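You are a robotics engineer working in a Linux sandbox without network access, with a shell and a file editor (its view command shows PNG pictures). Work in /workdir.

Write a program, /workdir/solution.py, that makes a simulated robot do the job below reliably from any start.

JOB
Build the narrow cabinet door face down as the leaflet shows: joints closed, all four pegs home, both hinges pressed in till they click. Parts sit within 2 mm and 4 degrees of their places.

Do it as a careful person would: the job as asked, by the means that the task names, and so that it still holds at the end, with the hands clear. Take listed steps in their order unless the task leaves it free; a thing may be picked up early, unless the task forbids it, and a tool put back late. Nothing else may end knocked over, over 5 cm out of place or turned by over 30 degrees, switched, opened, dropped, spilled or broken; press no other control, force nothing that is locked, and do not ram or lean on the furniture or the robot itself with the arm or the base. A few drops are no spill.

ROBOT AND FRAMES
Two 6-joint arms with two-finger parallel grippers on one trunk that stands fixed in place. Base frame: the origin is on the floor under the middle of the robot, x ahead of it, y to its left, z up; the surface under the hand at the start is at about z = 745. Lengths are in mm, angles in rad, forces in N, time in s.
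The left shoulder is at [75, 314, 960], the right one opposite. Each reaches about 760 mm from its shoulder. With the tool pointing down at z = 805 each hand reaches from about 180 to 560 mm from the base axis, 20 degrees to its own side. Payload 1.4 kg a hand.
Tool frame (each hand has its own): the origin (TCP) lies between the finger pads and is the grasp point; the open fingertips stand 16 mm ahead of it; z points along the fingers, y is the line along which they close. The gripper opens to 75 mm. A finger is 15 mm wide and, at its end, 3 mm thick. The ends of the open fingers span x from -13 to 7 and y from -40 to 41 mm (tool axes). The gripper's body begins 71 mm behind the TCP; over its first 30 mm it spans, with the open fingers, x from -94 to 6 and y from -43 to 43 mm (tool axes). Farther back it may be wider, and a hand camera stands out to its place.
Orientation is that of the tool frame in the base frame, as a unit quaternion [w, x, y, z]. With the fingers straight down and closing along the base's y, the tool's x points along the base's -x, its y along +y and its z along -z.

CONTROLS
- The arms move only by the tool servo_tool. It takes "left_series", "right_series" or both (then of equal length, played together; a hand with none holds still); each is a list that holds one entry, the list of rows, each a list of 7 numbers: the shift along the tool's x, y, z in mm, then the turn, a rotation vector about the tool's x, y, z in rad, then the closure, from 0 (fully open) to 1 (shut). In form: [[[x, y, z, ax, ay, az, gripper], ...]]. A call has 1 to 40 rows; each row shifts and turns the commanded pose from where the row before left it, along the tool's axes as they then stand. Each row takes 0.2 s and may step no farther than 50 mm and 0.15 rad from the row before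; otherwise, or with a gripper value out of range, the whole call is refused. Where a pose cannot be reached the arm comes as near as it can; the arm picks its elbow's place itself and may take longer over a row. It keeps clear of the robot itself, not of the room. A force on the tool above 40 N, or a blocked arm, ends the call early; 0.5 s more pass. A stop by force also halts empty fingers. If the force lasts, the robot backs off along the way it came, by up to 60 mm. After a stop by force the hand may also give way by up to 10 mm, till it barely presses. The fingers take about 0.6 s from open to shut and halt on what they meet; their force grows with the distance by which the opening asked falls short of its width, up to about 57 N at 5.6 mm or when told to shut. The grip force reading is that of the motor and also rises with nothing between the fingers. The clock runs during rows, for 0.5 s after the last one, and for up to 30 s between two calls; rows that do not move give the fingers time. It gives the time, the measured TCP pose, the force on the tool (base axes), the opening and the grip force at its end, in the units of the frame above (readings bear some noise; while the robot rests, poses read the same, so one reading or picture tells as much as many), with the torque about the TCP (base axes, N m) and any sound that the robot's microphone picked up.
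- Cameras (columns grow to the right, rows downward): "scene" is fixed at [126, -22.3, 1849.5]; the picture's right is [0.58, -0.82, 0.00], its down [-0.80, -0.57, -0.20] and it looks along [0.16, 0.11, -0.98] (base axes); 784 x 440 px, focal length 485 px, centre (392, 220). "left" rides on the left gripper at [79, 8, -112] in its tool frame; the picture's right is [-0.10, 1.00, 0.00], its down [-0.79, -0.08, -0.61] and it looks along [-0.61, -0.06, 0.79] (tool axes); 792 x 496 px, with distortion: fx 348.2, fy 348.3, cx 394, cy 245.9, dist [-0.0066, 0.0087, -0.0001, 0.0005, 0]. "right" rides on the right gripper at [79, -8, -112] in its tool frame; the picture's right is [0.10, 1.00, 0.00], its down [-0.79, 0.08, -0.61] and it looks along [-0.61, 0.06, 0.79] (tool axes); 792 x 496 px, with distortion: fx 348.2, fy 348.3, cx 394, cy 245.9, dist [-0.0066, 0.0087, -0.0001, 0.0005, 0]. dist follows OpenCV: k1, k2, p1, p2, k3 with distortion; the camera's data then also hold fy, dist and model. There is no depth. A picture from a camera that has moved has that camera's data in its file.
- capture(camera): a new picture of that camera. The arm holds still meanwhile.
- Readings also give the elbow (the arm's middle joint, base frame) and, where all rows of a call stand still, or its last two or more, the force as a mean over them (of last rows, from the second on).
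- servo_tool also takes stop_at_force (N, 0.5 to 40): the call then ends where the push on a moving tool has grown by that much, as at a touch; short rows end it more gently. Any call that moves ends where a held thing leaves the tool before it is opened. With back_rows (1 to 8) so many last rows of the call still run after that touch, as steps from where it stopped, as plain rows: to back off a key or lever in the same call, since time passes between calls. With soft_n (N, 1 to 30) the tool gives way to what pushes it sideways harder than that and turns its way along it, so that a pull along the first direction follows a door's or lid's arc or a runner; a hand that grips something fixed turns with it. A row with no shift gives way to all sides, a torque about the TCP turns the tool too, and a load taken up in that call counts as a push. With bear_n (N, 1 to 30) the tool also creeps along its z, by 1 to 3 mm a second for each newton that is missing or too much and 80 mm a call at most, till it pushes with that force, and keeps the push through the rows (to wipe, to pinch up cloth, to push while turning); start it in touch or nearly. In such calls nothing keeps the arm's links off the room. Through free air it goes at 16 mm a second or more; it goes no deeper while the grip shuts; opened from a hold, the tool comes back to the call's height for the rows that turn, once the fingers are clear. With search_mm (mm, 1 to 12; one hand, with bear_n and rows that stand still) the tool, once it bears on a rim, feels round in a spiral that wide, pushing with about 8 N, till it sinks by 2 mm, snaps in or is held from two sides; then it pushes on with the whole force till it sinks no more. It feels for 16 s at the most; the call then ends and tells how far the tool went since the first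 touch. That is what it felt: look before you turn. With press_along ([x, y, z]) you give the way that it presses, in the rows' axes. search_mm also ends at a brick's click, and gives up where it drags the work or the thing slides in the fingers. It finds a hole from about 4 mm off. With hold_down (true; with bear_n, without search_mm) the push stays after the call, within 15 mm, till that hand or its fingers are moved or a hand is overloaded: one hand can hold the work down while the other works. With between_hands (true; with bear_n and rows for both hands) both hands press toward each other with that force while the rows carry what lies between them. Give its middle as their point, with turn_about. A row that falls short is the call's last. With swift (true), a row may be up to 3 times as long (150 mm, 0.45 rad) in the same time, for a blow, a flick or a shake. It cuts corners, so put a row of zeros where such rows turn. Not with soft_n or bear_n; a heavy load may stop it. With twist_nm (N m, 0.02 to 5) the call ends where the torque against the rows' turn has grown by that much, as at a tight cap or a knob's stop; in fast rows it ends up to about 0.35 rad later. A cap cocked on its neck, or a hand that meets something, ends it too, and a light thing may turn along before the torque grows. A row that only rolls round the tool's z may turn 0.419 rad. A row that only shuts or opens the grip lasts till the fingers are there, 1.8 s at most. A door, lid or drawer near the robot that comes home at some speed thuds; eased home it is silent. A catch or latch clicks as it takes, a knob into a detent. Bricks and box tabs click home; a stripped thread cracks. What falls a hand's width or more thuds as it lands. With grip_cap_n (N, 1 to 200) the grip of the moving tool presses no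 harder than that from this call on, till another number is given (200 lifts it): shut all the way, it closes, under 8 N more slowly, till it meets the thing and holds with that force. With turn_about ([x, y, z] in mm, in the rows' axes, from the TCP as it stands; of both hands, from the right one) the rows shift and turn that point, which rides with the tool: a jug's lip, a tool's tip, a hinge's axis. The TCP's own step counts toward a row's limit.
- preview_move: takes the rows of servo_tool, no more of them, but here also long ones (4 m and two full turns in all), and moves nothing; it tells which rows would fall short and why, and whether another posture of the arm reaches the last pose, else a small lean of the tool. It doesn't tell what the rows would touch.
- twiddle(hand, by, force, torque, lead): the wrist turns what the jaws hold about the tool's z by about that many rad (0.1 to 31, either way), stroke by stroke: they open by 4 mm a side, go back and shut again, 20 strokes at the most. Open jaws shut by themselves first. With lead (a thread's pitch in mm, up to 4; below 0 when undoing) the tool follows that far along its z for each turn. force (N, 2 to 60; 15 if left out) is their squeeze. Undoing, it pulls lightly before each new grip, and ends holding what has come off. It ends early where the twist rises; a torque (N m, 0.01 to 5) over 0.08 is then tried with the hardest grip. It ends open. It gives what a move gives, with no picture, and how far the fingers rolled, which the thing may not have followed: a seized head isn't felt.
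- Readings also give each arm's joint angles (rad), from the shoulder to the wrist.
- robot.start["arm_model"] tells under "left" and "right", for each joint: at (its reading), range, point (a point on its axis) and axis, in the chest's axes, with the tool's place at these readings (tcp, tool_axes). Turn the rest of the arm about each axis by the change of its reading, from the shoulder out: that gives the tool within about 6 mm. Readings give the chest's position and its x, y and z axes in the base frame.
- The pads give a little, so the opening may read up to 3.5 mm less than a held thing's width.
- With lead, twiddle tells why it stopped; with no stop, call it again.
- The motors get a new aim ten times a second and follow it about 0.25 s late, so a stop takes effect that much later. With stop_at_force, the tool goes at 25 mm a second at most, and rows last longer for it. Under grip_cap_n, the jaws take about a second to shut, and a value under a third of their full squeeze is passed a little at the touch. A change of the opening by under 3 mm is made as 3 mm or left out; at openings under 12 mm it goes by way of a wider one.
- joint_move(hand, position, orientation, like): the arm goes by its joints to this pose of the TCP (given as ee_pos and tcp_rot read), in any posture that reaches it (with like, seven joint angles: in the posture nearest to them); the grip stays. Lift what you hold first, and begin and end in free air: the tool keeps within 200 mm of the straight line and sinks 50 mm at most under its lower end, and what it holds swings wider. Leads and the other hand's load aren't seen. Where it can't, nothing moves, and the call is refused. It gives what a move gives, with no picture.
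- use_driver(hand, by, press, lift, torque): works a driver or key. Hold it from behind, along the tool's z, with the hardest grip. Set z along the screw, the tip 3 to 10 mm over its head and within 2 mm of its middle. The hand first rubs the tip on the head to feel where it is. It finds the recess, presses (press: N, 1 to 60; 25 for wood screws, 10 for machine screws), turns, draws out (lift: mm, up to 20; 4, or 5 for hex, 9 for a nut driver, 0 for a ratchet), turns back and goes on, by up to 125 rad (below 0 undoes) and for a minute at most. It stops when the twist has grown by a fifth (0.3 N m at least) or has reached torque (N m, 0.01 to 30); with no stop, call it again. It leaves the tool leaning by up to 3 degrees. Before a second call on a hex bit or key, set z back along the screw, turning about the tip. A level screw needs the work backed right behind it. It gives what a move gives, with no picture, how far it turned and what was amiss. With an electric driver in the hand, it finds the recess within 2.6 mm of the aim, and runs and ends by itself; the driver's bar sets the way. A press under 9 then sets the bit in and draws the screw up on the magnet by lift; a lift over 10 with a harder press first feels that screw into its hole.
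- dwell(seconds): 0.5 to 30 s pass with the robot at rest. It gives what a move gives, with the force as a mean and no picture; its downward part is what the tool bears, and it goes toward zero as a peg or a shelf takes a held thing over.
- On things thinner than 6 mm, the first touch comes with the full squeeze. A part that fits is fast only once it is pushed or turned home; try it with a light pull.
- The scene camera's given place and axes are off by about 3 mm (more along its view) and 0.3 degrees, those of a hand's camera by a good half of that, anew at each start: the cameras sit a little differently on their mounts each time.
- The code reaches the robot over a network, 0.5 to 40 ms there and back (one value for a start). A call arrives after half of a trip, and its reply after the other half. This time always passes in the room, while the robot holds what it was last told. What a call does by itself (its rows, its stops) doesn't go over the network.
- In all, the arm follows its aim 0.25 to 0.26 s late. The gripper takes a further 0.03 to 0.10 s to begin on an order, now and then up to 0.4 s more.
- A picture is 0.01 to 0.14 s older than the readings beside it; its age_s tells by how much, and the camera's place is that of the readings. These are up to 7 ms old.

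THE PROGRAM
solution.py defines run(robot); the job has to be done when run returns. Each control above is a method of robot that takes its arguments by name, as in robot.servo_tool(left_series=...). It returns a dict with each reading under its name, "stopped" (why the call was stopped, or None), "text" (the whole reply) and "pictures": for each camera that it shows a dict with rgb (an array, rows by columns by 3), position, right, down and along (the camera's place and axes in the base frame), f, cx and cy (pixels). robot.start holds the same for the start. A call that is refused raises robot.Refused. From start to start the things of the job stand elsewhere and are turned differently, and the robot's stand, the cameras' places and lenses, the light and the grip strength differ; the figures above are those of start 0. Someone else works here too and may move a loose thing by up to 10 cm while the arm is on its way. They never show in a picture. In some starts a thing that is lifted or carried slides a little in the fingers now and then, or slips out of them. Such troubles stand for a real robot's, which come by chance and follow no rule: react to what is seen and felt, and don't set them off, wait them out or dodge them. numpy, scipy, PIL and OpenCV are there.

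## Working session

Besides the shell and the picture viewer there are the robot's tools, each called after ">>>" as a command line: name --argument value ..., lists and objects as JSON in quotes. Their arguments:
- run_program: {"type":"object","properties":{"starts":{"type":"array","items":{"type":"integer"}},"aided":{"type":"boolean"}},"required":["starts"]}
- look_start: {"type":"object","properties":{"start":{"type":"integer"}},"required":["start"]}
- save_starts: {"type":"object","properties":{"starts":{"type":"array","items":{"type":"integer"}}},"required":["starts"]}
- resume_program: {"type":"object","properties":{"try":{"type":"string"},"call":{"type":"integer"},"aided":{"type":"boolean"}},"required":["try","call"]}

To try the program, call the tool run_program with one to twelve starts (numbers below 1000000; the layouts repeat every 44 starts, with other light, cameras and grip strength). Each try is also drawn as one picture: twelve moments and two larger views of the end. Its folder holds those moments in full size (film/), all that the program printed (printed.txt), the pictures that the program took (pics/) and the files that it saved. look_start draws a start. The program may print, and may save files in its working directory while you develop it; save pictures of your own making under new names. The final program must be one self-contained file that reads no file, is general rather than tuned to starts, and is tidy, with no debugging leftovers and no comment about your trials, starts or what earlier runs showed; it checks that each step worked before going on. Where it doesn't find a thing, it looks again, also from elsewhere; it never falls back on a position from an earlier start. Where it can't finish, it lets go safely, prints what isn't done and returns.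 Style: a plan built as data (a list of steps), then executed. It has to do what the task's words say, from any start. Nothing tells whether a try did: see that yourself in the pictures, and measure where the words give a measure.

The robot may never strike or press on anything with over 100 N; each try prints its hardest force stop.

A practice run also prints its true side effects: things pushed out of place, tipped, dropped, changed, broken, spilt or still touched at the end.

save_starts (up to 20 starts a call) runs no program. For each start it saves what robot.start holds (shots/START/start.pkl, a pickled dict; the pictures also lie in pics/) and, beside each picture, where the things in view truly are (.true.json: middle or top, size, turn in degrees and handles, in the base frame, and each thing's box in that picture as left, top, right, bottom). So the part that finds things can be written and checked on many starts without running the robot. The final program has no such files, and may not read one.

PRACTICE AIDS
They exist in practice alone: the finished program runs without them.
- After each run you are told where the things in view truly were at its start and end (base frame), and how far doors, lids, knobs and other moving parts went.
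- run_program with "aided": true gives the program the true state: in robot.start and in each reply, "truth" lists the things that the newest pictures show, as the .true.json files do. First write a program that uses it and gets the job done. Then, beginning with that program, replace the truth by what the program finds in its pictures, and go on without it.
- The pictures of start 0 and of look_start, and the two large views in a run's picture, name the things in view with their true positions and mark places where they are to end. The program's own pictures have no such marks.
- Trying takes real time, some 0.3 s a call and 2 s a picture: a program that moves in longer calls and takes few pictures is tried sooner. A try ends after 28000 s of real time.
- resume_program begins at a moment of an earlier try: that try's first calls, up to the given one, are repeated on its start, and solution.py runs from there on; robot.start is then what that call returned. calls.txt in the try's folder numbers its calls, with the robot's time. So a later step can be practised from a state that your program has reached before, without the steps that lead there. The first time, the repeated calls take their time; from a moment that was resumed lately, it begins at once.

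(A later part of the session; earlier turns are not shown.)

```bash
cd /workdir; cat src/p8_hands.py
```

```text
from p7_parts import *
# ---------------------------------------------------------------- picking up, carrying and setting down

SNUG, ROOMY, WIDE = 9, 15, 22
CAREFUL = (0.7, 0.7, 0.7, 0.012, 0.012, 0.012)
GRASPED = variances(0.7, 0.7, 0.3, 0.004, 0.004, 0.008)
PINCHED = variances(1, 1, 0, 0, 0, 0.015)
SET_DOWN = variances(2, 2, 0.1, 0.001, 0.001, 0.03)
SPARE_SPOTS = list(itertools.product((-90, -130, -170, -210), range(-300, 301, 60)))


class Hands(Shop):
    """Chooses grips and arms, and moves things from place to place, by way of spare spots where one grip won't do."""

    # ---- choosing

    def rough_costs(self, thing, places, finesse=1.0):
        """For each place, arm and grip: how awkward that is for the joints; a stretched arm is unsteady."""
        tools = np.array(places)[:, None] @ np.array([grip.T for grip in thing.grips])
        lowest = (tools[..., 2, :3] @ hand_body(0).corners.T).min(-1) + tools[..., 2, 3]
        floor = np.array([min(BOARD_Z, apply(T, thing.shape.corners)[:, 2].min()) for T in places])
        costs = []
        for arm in self.arms:
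            q = np.array([self.chart.rough_joints(arm.hand, at(z=z) @ tools) for z in (0, 45)])
            room = np.nan_to_num(np.minimum(q - np.maximum(JOINT_LOW, (-9, -9, 0.45, -9, -9, -9)), JOINT_HIGH - q), nan=-1).min(0)
            cost = 2 * np.exp(-room / 0.15).sum(-1) + 10 * finesse * np.exp(-room[..., 2] / 0.2) + [grip.cost for grip in thing.grips]
            costs.append(np.where((room.min(-1) > 0.09) & (lowest > floor[:, None] + 0.5), cost, np.inf))
        return np.concatenate(costs, 1)

    def leeway(self, thing, T, grip, spare=SNUG):
        """How near the open hand comes to other things on its way down to this grip."""
        body, tool = hand_body(min(75, grip.width + spare)), T @ grip.T
        if self.room(body, tool, [(self.bench.T, GROUND)], 2) < 0.5:
            return 0.0
        others = self.clutter(thing)
        return min(self.room(body, raised(tool, z), others, 12) for z in (0, 15, 35))

    def spare_places(self, thing):
        """Where the thing may be let go on the board, each with the place in which it then comes to rest."""
        places = []
        for (rest, _), (x, y), yaw in itertools.product(thing.rests, SPARE_SPOTS, np.arange(0, 360, 30) * DEG):
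            if thing.shape is PEG and (tilt_of(thing.T) < 1 or np.cos(yaw) > -0.4 if tilt_of(rest) else yaw):
                continue
            T = at(yaw=yaw) @ rest
            T[:2, 3] += (x, y) - apply(T, thing.shape.middle)[:2]
            if self.on_board(thing, self.bench.T @ T, 4):
                places.append((T, T))
                if thing.shape is HINGE and not tilt_of(rest):
                    places.append((T @ at(x=-16) @ pose(ry(-15 * DEG)) @ at(x=16), T))
        return places

    def is_free(self, thing, T, room=12):
        in_the_open = apply(T, thing.shape.corners)[:, 0].min() > SHELF.high[0] + 16
        return in_the_open and self.room(thing.shape, T, self.clutter(thing), room) >= room

    def choose(self, thing, goals, most):
        """The cost and the first move of the easiest way to any goal: arm, grip, and the goal or else a spare place.

        A goal is a list of places that the thing has to pass in one grip. A flat part that is to be fitted
        had better be laid level first.
        """
        spare, count = self.spare_places(thing), len(thing.grips)
        drops = [self.bench.T @ drop for drop, _ in spare]
        rests = [self.bench.T @ rest for _, rest in spare]
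        tables = {'start': ([[thing.T]], self.rough_costs(thing, [thing.T])),
                  'goal': ([[place.T for place in goal] for goal in goals],
                           np.array([self.rough_costs(thing, [place.T for place in goal], 2).max(0) for goal in goals])),
                  'drop': ([[T] for T in drops], self.rough_costs(thing, drops)),
                  'rest': ([[T] for T in rests], self.rough_costs(thing, rests))}
        start, goal, drop, rest = (costs for _, costs in tables.values())
        goal += np.tile([0 if thing.shape.bright else 3 * grip.slant ** 6 + 8 * max(0, 0.45 - grip.slant) for grip in thing.grips], 2)
        for grip in thing.snags:
            start += np.tile([4 * np.exp(-np.linalg.norm(gap(grip.T, other.T) * (1, 1, 1, 30, 30, 30)) / 8) for other in thing.grips], 2)
        checked = set()
        for _ in range(1500):
            held, links = [start[0]], []
            for _ in range(most):
                down = held[-1] + drop
                up = down.min(1)[:, None] + 4 + rest
                held.append(up.min(0))
                links.append((up.argmin(0), down.argmin(1)))
            totals = np.array(held)[:, None] + goal
            totals[0] += 20 * (thing.shape.bright and tilt_of(thing.T) > 0.03 and len(goals[0]) > 1)
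            hops, g, k = np.unravel_index(totals.argmin(), totals.shape)
            if np.isinf(totals.min()):
                break
            way = [('goal', g, k)]
            for spots, grips in links[:hops][::-1]:
                way += [('rest', spots[k], k), ('drop', spots[k], grips[spots[k]])]
                k = grips[spots[k]]
            way.append(('start', 0, k))
            fresh = [entry for entry in way if entry not in checked]
            if not fresh:
                target = goals[g] if not hops else [Place(self.bench, T) for T in spare[way[-2][1]]]
                return totals.min(), self.arms[k // count], thing.grips[k % count], target, not hops
            for table, row, k in fresh:
                checked.add((table, row, k))
                places, costs = tables[table]
                if table == 'drop' and not self.is_free(thing, places[row][0]):
                    costs[row] = np.inf
                    continue
                room = min(self.leeway(thing, T, thing.grips[k % count]) for T in places[row])
                cost = 8 * np.exp((1 - room) / 2.5) if room >= 1 else np.inf
                for twin in (k % count, k % count + count):
                    costs[row, twin] += cost
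                    checked.add((table, row, twin))
        return np.inf, None, None, None, False

    # ---- handling

    def lift_for(self, thing, tool):
        """How far the hand has to rise for its fingertips to be over the thing."""
        return apply(thing.T, thing.shape.corners)[:, 2].max() - apply(tool, FINGERTIP)[2]

    def reach(self, arm, T):
        q = arm.joints(T, 0.02)
        if q is None:
            raise OutOfReach('the %s arm cannot reach that far' % arm.hand)
        self.travel(arm, q)

    def take(self, arm, thing, grip):
        spare = max((WIDE, ROOMY, SNUG), key=lambda spare: min(spare / 2, self.leeway(thing, thing.T, grip, spare)))
        lift = self.lift_for(thing, thing.T @ grip.T)
        thing.snags.append(grip)
        self.open(arm, grip.width + spare)
        self.reach(arm, raised(thing.T @ grip.T, lift + 22))
        for height in (lift + 5, 0):
            self.make_sure(thing, thing in self.look(arm, thing).seen or thing.seat, 'is not where it was')
            arm.straight(raised(thing.T @ grip.T, height))
        arm.settle(thing.T @ grip.T, (1.2, 1.2, 1.0, 0.015, 0.015, 0.015), FINGERTIP, tries=5)
        self.make_sure(thing, np.linalg.norm(arm.miss(thing.T @ grip.T, FINGERTIP)[:3]) < 3.5, 'is not reached by the fingers')
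        if thing.shape is PEG and tilt_of(thing.T) > 1:
            arm.stoop(2.5 - arm.miss(thing.T @ grip.T, FINGERTIP)[2], FINGERTIP)
        arm.grip(0)
        self.chart.loosen(thing, PINCHED)
        self.make_sure(thing, -5 < arm.opening - grip.width < 2.5, 'is not between the fingers')
        seen = thing in self.look(arm, thing).seen or thing.shape is PEG
        note('took', thing.name, arm.hand, seen, arm.opening, arm.miss(thing.T @ grip.T, FINGERTIP) * (1, 1, 1, 57, 57, 57))
        self.make_sure(thing, seen and np.linalg.norm(arm.miss(thing.T @ grip.T, FINGERTIP)[:3]) < 5, 'has dodged the fingers')
        arm.load, arm.hold, arm.width = thing, inv(arm.tool) @ thing.T, arm.opening
        if thing.shape is PEG:
            arm.hold = nudge(inv(grip.T), gap(inv(grip.T), arm.hold) * (1, 0, 1, 0, 1, 0))
        thing.T, thing.seat, thing.slack = thing.T, None, GRASPED * (1 if thing.shape.bright else 4)
        if not thing.joined:
            arm.straight(raised(arm.tool, 24))
            self.check_load(arm)
        thing.snags.clear()

    @staticmethod
    def make_sure(thing, holds, trouble):
        if not holds:
            thing.missed = True
            raise Setback('the %s %s' % (thing.name, trouble))

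    def open(self, arm, opening):
        if abs(arm.opening - min(opening, 75)) > 3:
            arm.grip(opening)

    def check_load(self, arm):
        """Looks at the load, which has to be in the hand still and, unless it is small and dark, plain to see."""
        view = self.look(arm)
        if not arm.holds or arm.load.shape.bright and arm.load not in view.seen:
            raise Setback('the %s is not safe in the hand' % arm.load.name)

    def tool_for(self, arm, place):
        return place.T @ inv(arm.hold)

    def steer(self, arm, place, point, tolerance, way=UP, **how):
        """Brings a point of the load to its place, and looks again until the pictures agree."""
        for _ in range(3):
            arm.settle(self.tool_for(arm, place), tolerance, apply(arm.hold, point), way, **how)
            self.check_load(arm)
            if abs(arm.astray(self.tool_for(arm, place), tolerance, apply(arm.hold, point), way)[0]).max() < 1.3:
                return True
        return False

    def lower(self, arm, place, height=20):
        """Carries the load over its place and down to just above it."""
        self.reach(arm, self.tool_for(arm, place.moved(z=height)))
        self.check_load(arm)
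        arm.straight(self.tool_for(arm, place.moved(z=3)))

    def let_go(self, arm, spare, rest=None, spread=SET_DOWN):
        """Opens the hand and lifts it clear; rest is where the load will settle. Returns whether it is seen there."""
        thing, T = arm.load, arm.tool @ arm.hold
        if rest:
            self.chart.tie(thing, rest.base, spread, rest.offset)
        elif thing.shape.bright:
            self.chart.put(thing, at(*T[:2, 3], BOARD_Z, yaw_of(T)), spread)
        else:
            self.chart.put(thing, T, variances(1, 1, 2, 0.02, 0.02, 0.02))
        arm.load = None
        arm.unburden()
        arm.grip(arm.opening + spare + 2)
        arm.straight(raised(arm.tool, self.lift_for(thing, arm.tool) + 15), free=False)
        if not arm.in_step:
            arm.resync()
        return self.watch(arm, thing)

    def touch_down(self, arm, drop, rest):
        arm.straight(self.tool_for(arm, drop.moved(z=3)))
        arm.settle(self.tool_for(arm, drop.moved(z=2)), (2, 2, 1, 0.015, 0.015, 0.03), arm.hold[:3, 3])
        arm.straight(self.tool_for(arm, drop.moved(z=-0.5)), free=False)
        return self.let_go(arm, SNUG, rest)

    def set_down(self, arm, drop, rest):
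        thing = arm.load
        self.reach(arm, self.tool_for(arm, drop.moved(z=20)))
        self.check_load(arm)
        self.make_sure(thing, self.touch_down(arm, drop, rest) or self.confirm(thing), 'did not stay where it was put')

    def fetch(self, things, goals):
        """Gets the handiest of some things into a hand that can take it along a goal; returns the arm and that goal."""
        for _ in range(6):
            ways = [(*self.choose(thing, goals, 0 if thing.joined else 3), thing) for thing in things]
            cost, arm, grip, target, final, thing = min(ways, key=lambda way: way[0])
            if np.isinf(cost):
                raise Setback('no grip takes the %s to its place' % thing.name)
            note('fetch', thing.name, arm.hand, cost, final, self.in_door(thing.T)[:3, 3], tilt_of(thing.T) / DEG, 'grip', grip.T[:3, 3], grip.T[:3, 2])
            self.take(arm, thing, grip)
            if final:
                return arm, target
            self.set_down(arm, *target)
            things = [thing]
        raise Setback('the %s keeps coming to lie wrong' % thing.name)

    def move_aside(self, thing, zone):
        """Sets the thing down on a spare spot outside a zone of the bench."""
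        rests = [Place(self.bench, rest) for drop, rest in self.spare_places(thing) if drop is rest]
        goals = [[rest] for rest in rests if clearance(thing.shape, rest.offset, zone, np.eye(4), 12) >= 12 and self.is_free(thing, rest.T, 25)]
        arm, (rest,) = self.fetch([thing], goals)
        self.set_down(arm, rest, rest)

    def unload(self, arm):
        """Leaves what the hand holds in its joint, or else on the nearest free spot, level if the hand can do that."""
        thing = arm.load
        if thing.joined:
            return self.let_go(arm, 5)
        self.rise(arm, apply(thing.T, thing.shape.corners)[:, 2].min(), 24)
        here = inv(self.bench.T) @ thing.T
        rest = thing.rest_like(here)
        heading = np.arctan2(here[1, 2], here[0, 2]) if thing.shape is PEG and tilt_of(rest) else yaw_of(here)
        spots = sorted([tuple(here[:2, 3])] + SPARE_SPOTS, key=lambda spot: np.linalg.norm(spot - here[:2, 3]))
        for R, (x, y), turn in itertools.product((rz(heading) @ rest[:3, :3], here[:3, :3]), spots, (0, -0.6, 0.6)):
            place = Place(self.bench, pose(rz(turn) @ R, (x, y, -(thing.shape.corners @ R[2]).min())))
            tool = self.tool_for(arm, place)
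            if self.on_board(thing, place.T, 15) and self.is_free(thing, place.T) and all(
                    arm.joints(raised(tool, z)) is not None for z in (0, 45)) and self.room(
                    hand_body(arm.opening + SNUG), tool, self.obstacles(), 1) > -1:
                self.reach(arm, raised(tool, 20))
                self.look(arm)
                return self.touch_down(arm, place, place)
        self.shove(arm, raised(arm.tool, -150), -UP, 2, arm.hold[:3, 3], 6.0)
        arm.ease(-UP)
        self.let_go(arm, SNUG)
        thing.missed = True

    @staticmethod
    def rise(arm, z, height):
        """Lifts the hand straight up till what is now at z is height over the board, or as far as the arm reaches."""
        for share in (1, 0.6, 0.3):
            above = raised(arm.tool, share * max(0, BOARD_Z + height - z))
            if arm.joints(above, 0.015) is not None:
                return arm.straight(above, free=False)

    def free_hands(self):
        """After a setback: sets down what is held, notes what was lost, and lifts the hands clear."""
        for arm in self.arms:
            if arm.hand in self.parked:
                continue
            arm.follow([arm.q + arm.give], free=False)
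            arm.unburden()
            if arm.holds:
                self.unload(arm)
            elif arm.load:
                lost, arm.load = arm.load, None
                lost.missed = True
            if arm.opening < 74 and arm.closure > 0.95:
                arm.grip(arm.opening + SNUG)
            self.rise(arm, apply(arm.tool, FINGERTIP)[2], 90)
            if not arm.in_step:
                arm.resync()

    # ---- pushing

    def shove(self, arm, tool, way, most, point, step=3.0, enough=0.4, haste=1.0):
        """Moves along way toward the pose tool, pressing harder while it sticks; returns how far it stays short."""
        force, aside = 0.0, np.zeros(3)
        for _ in range(60):
            miss = arm.miss(tool, point)[:3]
            short = miss @ way
            across = (miss - short * way) * (1, 1, 0.4 if arm.load else 1)
            note('shove', short, force, (arm.miss(tool, point) * (1, 1, 1, 1000, 1000, 1000)).round(1), aside, arm.force)
            if short < enough or force > most or np.linalg.norm(arm.force) > most + 11:
                break
            astray = np.linalg.norm(across) > 1.3 and np.linalg.norm(aside) < 1.5
            aside = aside + 0.15 * across if astray else aside * (0.5 if across @ aside < np.linalg.norm(aside) else 1)
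            ahead = 0 if astray else min(step, short + 0.5)
            arm.straight(at(*way * (ahead - short)) @ tool, force=way * force + aside, point=point, free=False, pace=8.0)
            gained = short - arm.miss(tool, point)[:3] @ way
            if not astray:
                force += haste * (0.35 * force + 1 if gained < 0.3 * ahead else -0.4 * force if gained > 1.3 * ahead else 0)
        return short

    @staticmethod
    def push_postures(height):
        """Tool poses against an edge of some height, with opening and cost: spread fingers head on, or shut ones side on."""
        postures = [(ry(pitch * DEG) @ DOWN, 70, abs(pitch + 32) / 57) for pitch in range(-40, -14, 5)]
        postures += [(ry(pitch * DEG) @ rz(yaw * DEG) @ DOWN, 0, 1.5 + abs(pitch + 22) / 57) for pitch in (-10, -20, -30) for yaw in (90, -90)]
        for R, opening, cost in postures:
            fingers = Body(hand_body(opening).solids[:2], 1.0).points @ R.T
            lift = 4.5 - fingers[:, 2].min()
            yield pose(R, (-fingers[fingers[:, 2] + lift < height, 0].max(), 0, lift)), opening, cost

    def push(self, edge, height, distance, most, haste=1.0):
        """Pushes a part's edge by distance along its x; returns how far the fingers went beyond where the edge was."""
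        options = []
        for (offset, opening, cost), arm in itertools.product(self.push_postures(height), self.arms):
            tools = [edge.T @ at(x=x, z=z) @ offset for x, z in ((-5, 30), (-5, 0), (distance, 0))]
            joints = [arm.joints(T, 0.1) for T in tools]
            room = min(self.room(hand_body(opening), T, self.clutter(), 10) for T in tools[:2])
            if all(q is not None for q in joints) and room > 1.5:
                options.append((cost - room / 20 + 4 * np.exp(-(joints[2][2] - 0.5) / 0.3), arm, offset, opening))
        if not options:
            raise Setback('no room to push')
        _, arm, offset, opening = min(options, key=lambda option: option[0])
        note('push', arm.hand, opening, offset[:3, 2], offset[:3, 3])
        self.open(arm, opening)
        self.reach(arm, edge.T @ at(x=-5, z=30) @ offset)
        self.look(arm)
        arm.straight(edge.T @ at(x=-5) @ offset)
        arm.settle(edge.T @ at(x=-5) @ offset, (1.5, 1.5, 1, 0.02, 0.02, 0.012), FINGERTIP)
        way = edge.T[:3, 0]
        short = self.shove(arm, edge.T @ at(x=distance) @ offset, way, most, FINGERTIP, 4.0, haste=haste)
        arm.ease(way, 3)
        arm.straight(at(*(-5 * way + 30 * UP)) @ arm.tool, free=False)
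        return distance - short
```

```bash
cd /workdir; cat src/p9_job.py
```

```text
from p8_hands import *
# ---------------------------------------------------------------- the job

DOOR_ZONE = Body([box((-185, 30), (-168, 168), (0, 80))], 10)
MOST_TRIES = 8
PANEL_PLAY = 2.0
PUSHED = variances(5, 2, 0.1, 0.001, 0.001, 0.02)
HOPS = ((0, 0), (-1.2, 0), (0, 0), (1.2, 0), (-0.5, 1.2), (-0.5, -1.2), (-2.5, 0), (0, 0))
IN_HOLE = variances(0.6, 0.6, 1, 0.02, 0.02, 0.001)


class Job(Hands):
    def __init__(self, robot):
        super().__init__(robot, door_parts())
        self.bored, self.plain, self.panel = self.things[:3]
        self.rails, self.hinges, self.pegs = self.things[3:5], self.things[5:7], self.things[7:]
        self.views, self.passed, self.tries, self.left = [], set(), collections.Counter(), []
        self.frame_y, self.panel_range = None, np.array([-PANEL_PLAY, PANEL_PLAY])

    def on_bench(self, x, y, z=10.0):
        return apply(self.bench.T, (x, y, z))

    def first_look(self, arm):
        """Looks for the bored stile from high above, before anything is known of the arm's errors."""
        side = SIDE[arm.hand]
        guesses = [at(x, y, BOARD_Z, yaw) for x in (440, 500, 560, 620) for y in (-80, 50, 180) for yaw in (-0.08, 0, 0.08)]
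        for x, y, z, pitch in ((370, 40 + 90 * side, 940, -25), (340, 40 + 30 * side, 980, -12), (420, 40 + 150 * side, 970, -32)):
            self.travel(arm, inverse(arm.hand, pose(ry(pitch * DEG) @ DOWN, (x, y, z))))
            view = self.picture(arm)
            fit = locate(view, BORED_STILE, guesses, variances(60, 60, 40, 0.12, 0.12, 0.12), 90, (), 12)
            fit = refine(view, BORED_STILE, fit.T, fit.T, variances(60, 60, 40, 0.12, 0.12, 0.12), (), (12, 8, 5, 3, 2, 2))
            if fit.score < 0.65 or fit.shown < 0.5:
                continue
            if not self.bored.known:
                self.chart.put(self.bored, at(*fit.T[:2, 3], BOARD_Z, yaw_of(fit.T)), FLAT + variances(60, 60, 0, 0, 0, 0))
                self.chart.tie(self.bench, self.bored, variances(1, 1, 0.05, 0.0003, 0.0003, 0.003))
                self.bored.known = self.bench.known = True
            self.chart.update(view, self.bored, fit)
            self.measure(view, self.bench)
            return
        raise Setback('the bored stile is not to be seen')

    def calibrate(self, hand):
        arm = self.arms[hand == 'left']
        side = SIDE[hand]
        self.first_look(arm)
        views = []
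        for y, distance, toward in ((40, 300, (-0.5, -0.4, 0.8)), (100, 260, (-0.4, 0.5, 0.8)), (0, 240, (-0.8, 0.2, 0.55))):
            views.append(self.look_at(self.on_bench(0, y * side), distance, arms=[arm], toward=unit(np.array(toward) * (1, side, 1)), unlike=views))
        spots = {'left': ((-190, 120), (-190, 340), (0, 360)), 'right': ((-190, -130), (-190, -300), (-50, -290))}[hand]
        for x, y in spots:
            self.views.append(self.look_at(self.on_bench(x, y), 330, arms=[arm], toward=unit(np.array([-0.3, 0, 1.0]))))

    def survey(self):
        for hand in ('right', 'left'):
            self.calibrate(hand)
        for peg, (x, y) in zip(self.pegs, PEG_STORE):
            self.chart.tie(peg, self.bench, variances(1, 1, 0.3, 0.01, 0.01, 0.001), at(x, y))
            peg.known, peg.missed = True, False
        for thing in [self.panel, self.plain] + self.rails + self.hinges:
            self.spot(self.views, thing)
        self.views = []

    def refresh(self):
        """Finds what has gone missing; nothing is fitted while a thing that was seen before lies nobody knows where."""
        for thing in self.things:
            if thing.missed and not thing.seat and not self.find(thing) and thing in self.chart.things:
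                thing.missed = True
                self.tries[self.left[0]] += 3
                raise Setback('the %s is lost' % thing.name)

    def loose(self, things):
        """Those of the things that are still to be fitted; if none of them has been found, they are sought anew."""
        things = [thing for thing in things if not thing.joined]
        found = [thing for thing in things if thing.known] or [thing for thing in things[:1] if self.find(thing)]
        if not found:
            self.tries[self.left[0]] += 3
            raise Setback('the %s is not to be found' % things[0].name)
        return found

    def choice(self, things, seat, reach):
        """The one of several like things that has entered this joint, or else the loose ones."""
        return [thing for thing in things if thing.joined and np.linalg.norm(self.off(thing, seat)[:2]) < reach] or self.loose(things)

    def in_door(self, T):
        return inv(self.bored.T) @ T

    def stir(self):
        """Allows for the door having been pushed, and its parts against each other."""
        parts = [self.bored] + [thing for thing in self.resting() if thing.joined and not thing.seat]
        self.chart.jolt(parts, STIRRED)
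        for thing in parts:
            self.chart.loosen(thing, STIRRED / 9)

    def review(self, thing):
        """Looks at a thing from above after it was pushed."""
        thing.missed = thing not in self.inspect(thing, 200).seen

    def report(self):
        note('door', *['%s %s %.1f;' % (t.name[:3], self.in_door(t.T)[:3, 3].round(1), yaw_of(self.in_door(t.T)) / DEG) for t in self.things if t.joined and not t.seat], 'stile', (inv(self.bench.T) @ self.bored.T)[:3, 3].round(1))

    def make_room(self, xs, ys, *but):
        zone = Body([box(xs, ys, (0, 80))], 10)
        for thing in self.resting(self.bored, *but):
            if not thing.joined and clearance(thing.shape, thing.T, zone, self.bench.T, 1) < 0:
                self.move_aside(thing, DOOR_ZONE)

    @staticmethod
    def off(thing, seat):
        """How far a thing lies from a seat, along the axes of the seat's base."""
        return gap(seat.offset, inv(seat.base.T) @ thing.T)

    def miss(self, things, seats, *tolerance):
        """How many tolerances the best placed of the things lies from the nearest of the seats."""
        return min([np.inf] + [abs(self.off(thing, seat) / tolerance).max() for thing in things if thing.known for seat in seats])

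    # ---- the bored stile

    def bored_miss(self):
        if self.panel.seat:
            return 0.0
        return self.miss([self.bored], [Place(self.bench, at(x=2))], 7, 12, 3, 0.05, 0.05, 0.035)

    def lay_bored(self):
        self.make_room((-62, 30), (-168, 168))
        if self.miss(self.loose([self.bored]), [Place(self.bench, at(x=-12))], 18, 11, 3, 0.05, 0.05, 0.12) > 1:
            arm, (place,) = self.fetch([self.bored], [[Place(self.bench, at(x=-12))]])
            self.set_down(arm, place, place)
        x = (inv(self.bench.T) @ self.bored.T)[0, 3]
        self.push(Place(self.bench, at(x - 26)), 19, 8 - x, 5)
        self.chart.tie(self.bored, self.bench, PUSHED, at(x=5))
        self.review(self.bored)

    # ---- the rails

    def rail_seat(self, side):
        return Place(self.bored, at(-50, 124 * side, 0, np.pi * (side < 0)))

    def rail_miss(self, side):
        return self.miss(self.rails, [self.rail_seat(side)], 1.6, 1.5, 2, 0.05, 0.05, 0.035)

    def fit_rail(self, side):
        seat = self.rail_seat(side)
        rail = min(self.choice(self.rails, seat, 60), key=lambda rail: np.linalg.norm(self.off(rail, seat)[:2]))
        before, tip = seat.moved(-32, -2 * side), (52 * side, 0, 9.5)
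        self.make_room((-145, -26), (80 * side, 168 * side), rail)
        views = []
        while rail.groove < 1.2 and not rail.joined and len(views) < 4:
            side_on = rail.T[:3, 1] * (-1) ** len(views) * -np.sign(rail.T[0, 1] + 1e-9)
            views.append(self.inspect(rail, 170, side_on + UP, views))
        arm, _ = self.fetch([rail], [[before, seat]])
        if not rail.joined:
            self.lower(arm, before)
            self.steer(arm, before.moved(z=1.2), tip, (1.5, 0.7, 0.7, 0.012, 0.012, 0.01))
        rail.joined, ahead = True, self.bored.T[:3, 0]
        for outward in (0.3, 0.9, -0.4, 1.6):
            if self.off(rail, seat)[0] < -18:
                arm.straight(self.tool_for(arm, seat.moved(-25, self.off(rail, seat)[1])), 3.0, free=False, pace=4.0)
                self.stir()
                self.steer(arm, seat.moved(-25, outward * side), tip, (1.5, 0.5, 1.2, 0.015, 0.015, 0.012), free=False)
            self.shove(arm, self.tool_for(arm, seat.moved(7, outward * side)), ahead, 5, apply(arm.hold, tip))
            arm.ease(ahead)
            self.stir()
            self.check_load(arm)
            note('depth', self.off(rail, seat))
            if self.off(rail, seat)[0] > -3:
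                break
        self.let_go(arm, WIDE)
        self.report()
        tell('rail', 'bored')

    # ---- the panel

    def panel_seats(self):
        return [Place(self.bored, at(-50, 0, 0, yaw)) for yaw in (0, np.pi)]

    def panel_miss(self):
        return self.miss([self.panel], self.panel_seats(), 2.2, 2.5, 2, 0.05, 0.05, 0.03)

    def enter_panel(self):
        self.make_room((-162, -26), (-112, 112), self.panel)
        goals = [[seat.moved(-60), seat.moved(-22)] for seat in self.panel_seats()]
        arm, (before, inside) = self.fetch([self.panel] if self.panel.joined else self.loose([self.panel]), goals)
        if self.panel.joined:
            arm.straight(self.tool_for(arm, before.moved(z=0.5)), 4.0, free=False, pace=6.0)
        else:
            self.lower(arm, before)
        self.steer(arm, before.moved(z=1.2), (0, 0, 9), (1.5, 0.7, 0.7, 0.004, 0.012, 0.008))
        ahead = self.bored.T[:3, 0]
        arm.straight(self.tool_for(arm, before.moved(z=-0.5)), free=False)
        self.panel.joined = True
        self.shove(arm, self.tool_for(arm, inside.moved(z=-0.5)), ahead, 3, arm.hold[:3, 3], enough=2)
        arm.ease(ahead)
        self.stir()
        self.let_go(arm, 6)
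        self.report()
        tell('rail', 'bored', 'panel')

    def has_entered(self, thing, x):
        return thing.joined and not thing.missed and self.in_door(thing.T)[0, 3] > x

    def push_home(self, thing, x, beyond, most):
        """Pushes a part that has entered its joints on to x, and beyond that if the door gives way."""
        T, (half, _, height) = self.in_door(thing.T), thing.shape.high
        self.push(Place(self.bored, at(T[0, 3] - half, T[1, 3])), height, x - T[0, 3] + beyond, most)
        self.chart.tie(thing, self.bored, PUSHED, at(x, T[1, 3], 0, np.pi * (T[0, 0] < 0)))
        self.stir()
        self.review(thing)
        self.report()
        tell('rail', 'stile', 'panel')

    def fit_panel(self):
        if not self.has_entered(self.panel, -85):
            self.enter_panel()
        if self.has_entered(self.panel, -85):
            self.push_home(self.panel, -50, 1.5, 4)

    # ---- the plain stile

    def plain_seat(self):
        return Place(self.bored, at(-100, 0, 0, np.pi))

    def plain_miss(self):
        return self.miss([self.plain], [self.plain_seat()], 1.4, 2, 2, 0.05, 0.05, 0.01)

    def enter_plain(self):
        self.make_room((-182, -74), (-160, 160), self.plain)
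        goal = [self.plain_seat().moved(x) for x in (-32, -22)]
        arm, _ = self.fetch([self.plain] if self.plain.joined else self.loose([self.plain]), [goal])
        if self.plain.joined:
            arm.straight(self.tool_for(arm, goal[0].moved(z=0.5)), 4.0, free=False, pace=6.0)
        else:
            self.lower(arm, goal[0])
        tips = [apply(self.in_door(rail.T), (-52 * np.sign(self.in_door(rail.T)[0, 0]), 0, 0)) for rail in self.rails]
        note('tips', tips)
        before, inside = (place.moved(y=np.mean(tips, 0)[1]) for place in goal)
        self.steer(arm, before.moved(z=1.2), (0, 0, 9), (1.5, 0.4, 0.7, 0.005, 0.012, 0.005))
        ahead = self.bored.T[:3, 0]
        self.plain.joined = True
        for aside in (0, 1, -1, 2, -2):
            arm.settle(self.tool_for(arm, before.moved(2, aside, 0.3)), (1.5, 0.4, 0.8, 0.006, 0.015, 0.006), arm.hold[:3, 3], free=False)
            self.shove(arm, self.tool_for(arm, inside.moved(6, aside, -0.3)), ahead, 4, arm.hold[:3, 3], enough=1)
            arm.ease(ahead)
            self.stir()
            self.check_load(arm)
            self.report()
            if self.has_entered(self.plain, -121):
                break
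        self.let_go(arm, 5)
        self.report()

    def fit_plain(self):
        if not self.has_entered(self.plain, -122):
            self.enter_plain()
        if self.has_entered(self.plain, -122):
            for thing in self.rails + [self.panel]:
                seats = self.panel_seats() if thing is self.panel else [self.rail_seat(side) for side in (1, -1)]
                thing.seat = min(seats, key=lambda seat: np.linalg.norm(self.off(thing, seat)))
            self.push_home(self.plain, -100, 8, 12)

    # ---- pegs and hinges

    def find_hole(self, arm, seat, rim, twist):
        """Sets the load's end into its hole, whose rim lies so high over the seat; tries around, most along the line of sight."""
        thing = arm.load
        note('hold', arm.hand, arm.hold[:3, 3], rotvec(arm.tool[:3, :3] @ DOWN) / DEG)
        self.lower(arm, seat.moved(z=rim + 1), 16)
        for far, aside in HOPS:
            fall, sight = arm.fall(arm.hold[:3, 3]), unit((thing.T - arm.tool @ self.chart.mount[arm.hand])[:3, 3] * (1, 1, 0))
            hole = seat.moved(*(far * sight + aside * np.cross(UP, sight)) @ seat.base.T[:3, :3])
            over = hole.moved(*(rim * UP - 3 * fall) @ seat.base.T[:3, :3])
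            self.steer(arm, over, (0, 0, 0), (0.35, 0.35, 1.2, 0.02, 0.02, twist), fall)
            note('over', self.off(thing, over), arm.hold[:3, 3], np.sqrt(np.diag(thing.slack))[:3])
            arm.stoop(self.off(thing, seat)[2] - rim + 3, arm.hold[:3, 3])
            note('stooped', self.off(thing, seat), arm.force)
            self.shove(arm, self.tool_for(arm, hole.moved(z=rim - 7)), -UP, 4, arm.hold[:3, 3], 2.5)
            arm.ease(-UP)
            self.check_load(arm)
            note('touch', self.off(thing, seat), arm.hold[:3, 3])
            if self.off(thing, seat)[2] < rim - 3:
                thing.joined = True
                return
            arm.straight(raised(arm.tool, 3), free=False)
        raise Setback('the %s does not find its hole' % thing.name)

    def seated_miss(self, things, seat):
        return 0.0 if any(thing.seat and np.linalg.norm(self.off(thing, seat)[:3]) < 1 for thing in things) else np.inf

    def peg_seat(self, stile, side):
        return Place(self.bored, at(-12, 124 * side, 3)) if stile == 'bored' else Place(self.plain, at(-12, -124 * side, 3))

    def peg_miss(self, *hole):
        return self.seated_miss(self.pegs, self.peg_seat(*hole))

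    def gauge_peg(self, peg, seat):
        """Looks how high a peg stands in its hole; one that is not there is lost."""
        views, places = [], [seat.moved(z=z) for z in range(0, 17, 2)]
        for side in (0, 0.5, -0.5):
            views.append(self.look_at(apply(seat.T, (0, 0, 30)), 190, toward=unit(np.array([-0.7, side, 1])), unlike=views))
            fits = [refine(views[-1], PEG, place.T, place.T, IN_HOLE, self.screens(views[-1], peg), (3, 2)) for place in places]
            fit = max(fits, key=lambda fit: fit.merit)
            height = gap(seat.T, fit.T)[2]
            note('gauged', height, np.array([fit.merit for fit in fits]))
            tell('peg')
            if fit.merit > 0.72:
                peg.seat = seat.moved(z=height * (height > 1.5))
                return
        peg.T, peg.seat, peg.joined = peg.T, None, False
        self.make_sure(peg, False, 'is not in its hole')

    def press_peg(self, arm, seat):
        """Presses the held peg down its hole, drawing the stile toward the rail; returns how high it still stands."""
        for force in (7, 13, 19, 26):
            self.shove(arm, self.tool_for(arm, seat.moved(-0.8, 0, -3)), -UP, 4, arm.hold[:3, 3], 3.0)
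            arm.press(force, arm.hold[:3, 3])
            arm.ease(-UP, 0)
            self.stir()
            self.check_load(arm)
            height = self.off(arm.load, seat)[2]
            note('pressed', force, self.off(arm.load, seat), arm.hold[:3, 3])
            if height < 1.5 or height > 7 and force > 7:
                break
        return height

    def fit_peg(self, *hole):
        seat = self.peg_seat(*hole)
        pegs, askew = self.choice(self.pegs, seat, 10), self.off(self.plain, self.plain_seat())
        if pegs[0].joined or 124 * abs(askew[5]) - askew[0] > 0.9:
            self.push_home(self.plain, -100, 8, 12)
        if pegs[0].joined:
            self.gauge_peg(pegs[0], seat)
            if self.peg_miss(*hole) < 1:
                return
        goals = [[Place(seat.base, seat.offset @ at(z=z, yaw=yaw * DEG)) for z in (20, 0)] for yaw in range(0, 360, 360 if pegs[0].joined else 15)]
        arm, (_, turned) = self.fetch(pegs, goals)
        peg, height = arm.load, 8.0
        if not peg.joined:
            self.find_hole(arm, turned, 16, 0.05)
        try:
            height = self.press_peg(arm, turned)
        finally:
            peg.seat = seat.moved(z=max(height, 2))
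        self.let_go(arm, SNUG)
        self.gauge_peg(peg, seat)

    def hinge_seat(self, side):
        return Place(self.bored, at(3.5, 62 * side, 8))

    def hinge_miss(self, side):
        return self.seated_miss(self.hinges, self.hinge_seat(side))

    def fit_hinge(self, side):
        seat = self.hinge_seat(side)
        arm, _ = self.fetch(self.choice(self.hinges, seat, 15), [[seat.moved(z=15), seat]])
        hinge, arm.heard = arm.load, ''
        if not hinge.joined:
            self.find_hole(arm, seat, 11, 0.012)
        try:
            self.shove(arm, self.tool_for(arm, seat.moved(z=-2)), -UP, 4, arm.hold[:3, 3], 3.0)
            for force in (10, 16, 22, 27, 32, 37, 42):
                if not arm.clicked and -arm.force[2] < 34:
                    arm.press(force, arm.hold[:3, 3])
                    note('press', force, self.off(hinge, seat), arm.force, arm.heard, arm.reply['stopped'])
        finally:
            hinge.seat = seat if arm.clicked else None
        arm.ease(-UP)
        self.stir()
        if not hinge.seat:
            self.check_load(arm)
            arm.straight(self.tool_for(arm, seat.moved(z=25)), 3.0, free=False, pace=6.0)
            hinge.joined = False
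            raise Setback('the hinge does not click')
        self.let_go(arm, SNUG)
        tell('hinge', 'stile')

    # ---- centring the panel, which the closed frame hides

    def centre_miss(self):
        return abs(self.panel_range).max() / 1.1

    def gauge_frame(self):
        """Measures the frame's y on the bench, always from one place. The panel stays on the board till a rail drags it."""
        self.stir()
        view = self.look_at(self.on_bench(0, 165), 220, self.bored, arms=self.arms[1:], toward=unit(OVER_THE_SHOULDER))
        self.make_sure(self.bored, self.bored in view.seen and self.bench in view.seen, 'is not where it was')
        y = apply(inv(self.bench.T) @ self.bored.T, (-50, 0, 0))[1]
        moved, self.frame_y = 0.0 if self.frame_y is None else y - self.frame_y, y
        self.panel_range = np.clip(self.panel_range - moved, -PANEL_PLAY, PANEL_PLAY)
        note('gauge', y, moved, self.panel_range, self.bench in view.seen)
        tell('stile', 'panel')
        return moved

    def centre_panel(self):
        """Slides the frame till the panel has to lie against one rail, then back by half of its play."""
        self.gauge_frame()
        lost = {1: 0.0, -1: 0.0}
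        for _ in range(5):
            if self.centre_miss() > 1:
                doubt = np.ptp(self.panel_range)
                shift = self.panel_range.mean() if doubt < 1.2 else np.copysign(doubt + 0.5, -self.frame_y)
                way = int(np.sign(shift))
                end = Place(self.bored, at(-50, -150 * way, 0, way * np.pi / 2))
                went = self.push(end, 19, abs(shift) + lost[way], 6, 0.15 if doubt < 1.2 else 0.5)
                self.bored.T, self.plain.T = (at(*end.T[:3, 0] * (went - lost[way])) @ T for T in (self.bored.T, self.plain.T))
                lost[way] = np.clip(went - way * self.gauge_frame(), -2, 3)
                note('slid', shift, went, lost)

    # ---- carrying out a plan

    def attempt(self, action, *args, recoveries=3):
        """Runs an action and returns whether it worked; after a setback, frees the hands."""
        try:
            action(*args)
            return True
        except (Setback, self.robot.Refused) as trouble:
            print('Setback: %s' % trouble)
            note('SETBACK %s' % trouble)
        if recoveries:
            self.attempt(self.free_hands, recoveries=recoveries - 1)
        return False

    def undone(self, plan):
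        """The steps from the first one that is not done; one that has passed its check is allowed more slack."""
        for k, step in enumerate(plan):
            if step.miss(self, *step.args) > (3 if step in self.passed else 1):
                return plan[k:]
            if step not in self.passed: note('PASSED', step.name); checkpoint(step)
            self.passed.add(step)
        return []

    def advance(self, plan):
        self.refresh()
        self.left = self.undone(plan)
        for step in self.left[:1]:
            self.tries[step] += 1
            if self.tries[step] <= MOST_TRIES:
                note('STEP', step.name, self.tries[step], step.miss(self, *step.args))
                step.do(self, *step.args)

    def execute(self, plan):
        """Works at the first step that is not done, till all are done or one has failed too often; returns the rest."""
        self.left = plan
        if any(self.attempt(self.survey) for _ in range(3)):
            for _ in range(5 * len(plan)):
                if self.left and self.tries[self.left[0]] <= MOST_TRIES:
                    self.attempt(self.advance, plan)
        for arm in self.arms:
            any(self.attempt(self.park, arm) for _ in range(2))
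        return self.left


Step = collections.namedtuple('Step', 'name miss do args')

PLAN = [Step('bored stile against the fence', Job.bored_miss, Job.lay_bored, ()),
        Step('left rail', Job.rail_miss, Job.fit_rail, (1,)),
        Step('right rail', Job.rail_miss, Job.fit_rail, (-1,)),
        Step('panel', Job.panel_miss, Job.fit_panel, ()),
        Step('plain stile', Job.plain_miss, Job.fit_plain, ()),
        Step('far left peg', Job.peg_miss, Job.fit_peg, ('bored', 1)),
        Step('far right peg', Job.peg_miss, Job.fit_peg, ('bored', -1)),
        Step('near right peg', Job.peg_miss, Job.fit_peg, ('plain', -1)),
        Step('near left peg', Job.peg_miss, Job.fit_peg, ('plain', 1)),
        Step('left hinge', Job.hinge_miss, Job.fit_hinge, (1,)),
        Step('right hinge', Job.hinge_miss, Job.fit_hinge, (-1,)),
        Step('panel centred', Job.centre_miss, Job.centre_panel, ())]


def run(robot):
    left = Job(robot).execute(PLAN)
    print('Not done: ' + ', '.join(step.name for step in left) if left else 'The door is built.')
```

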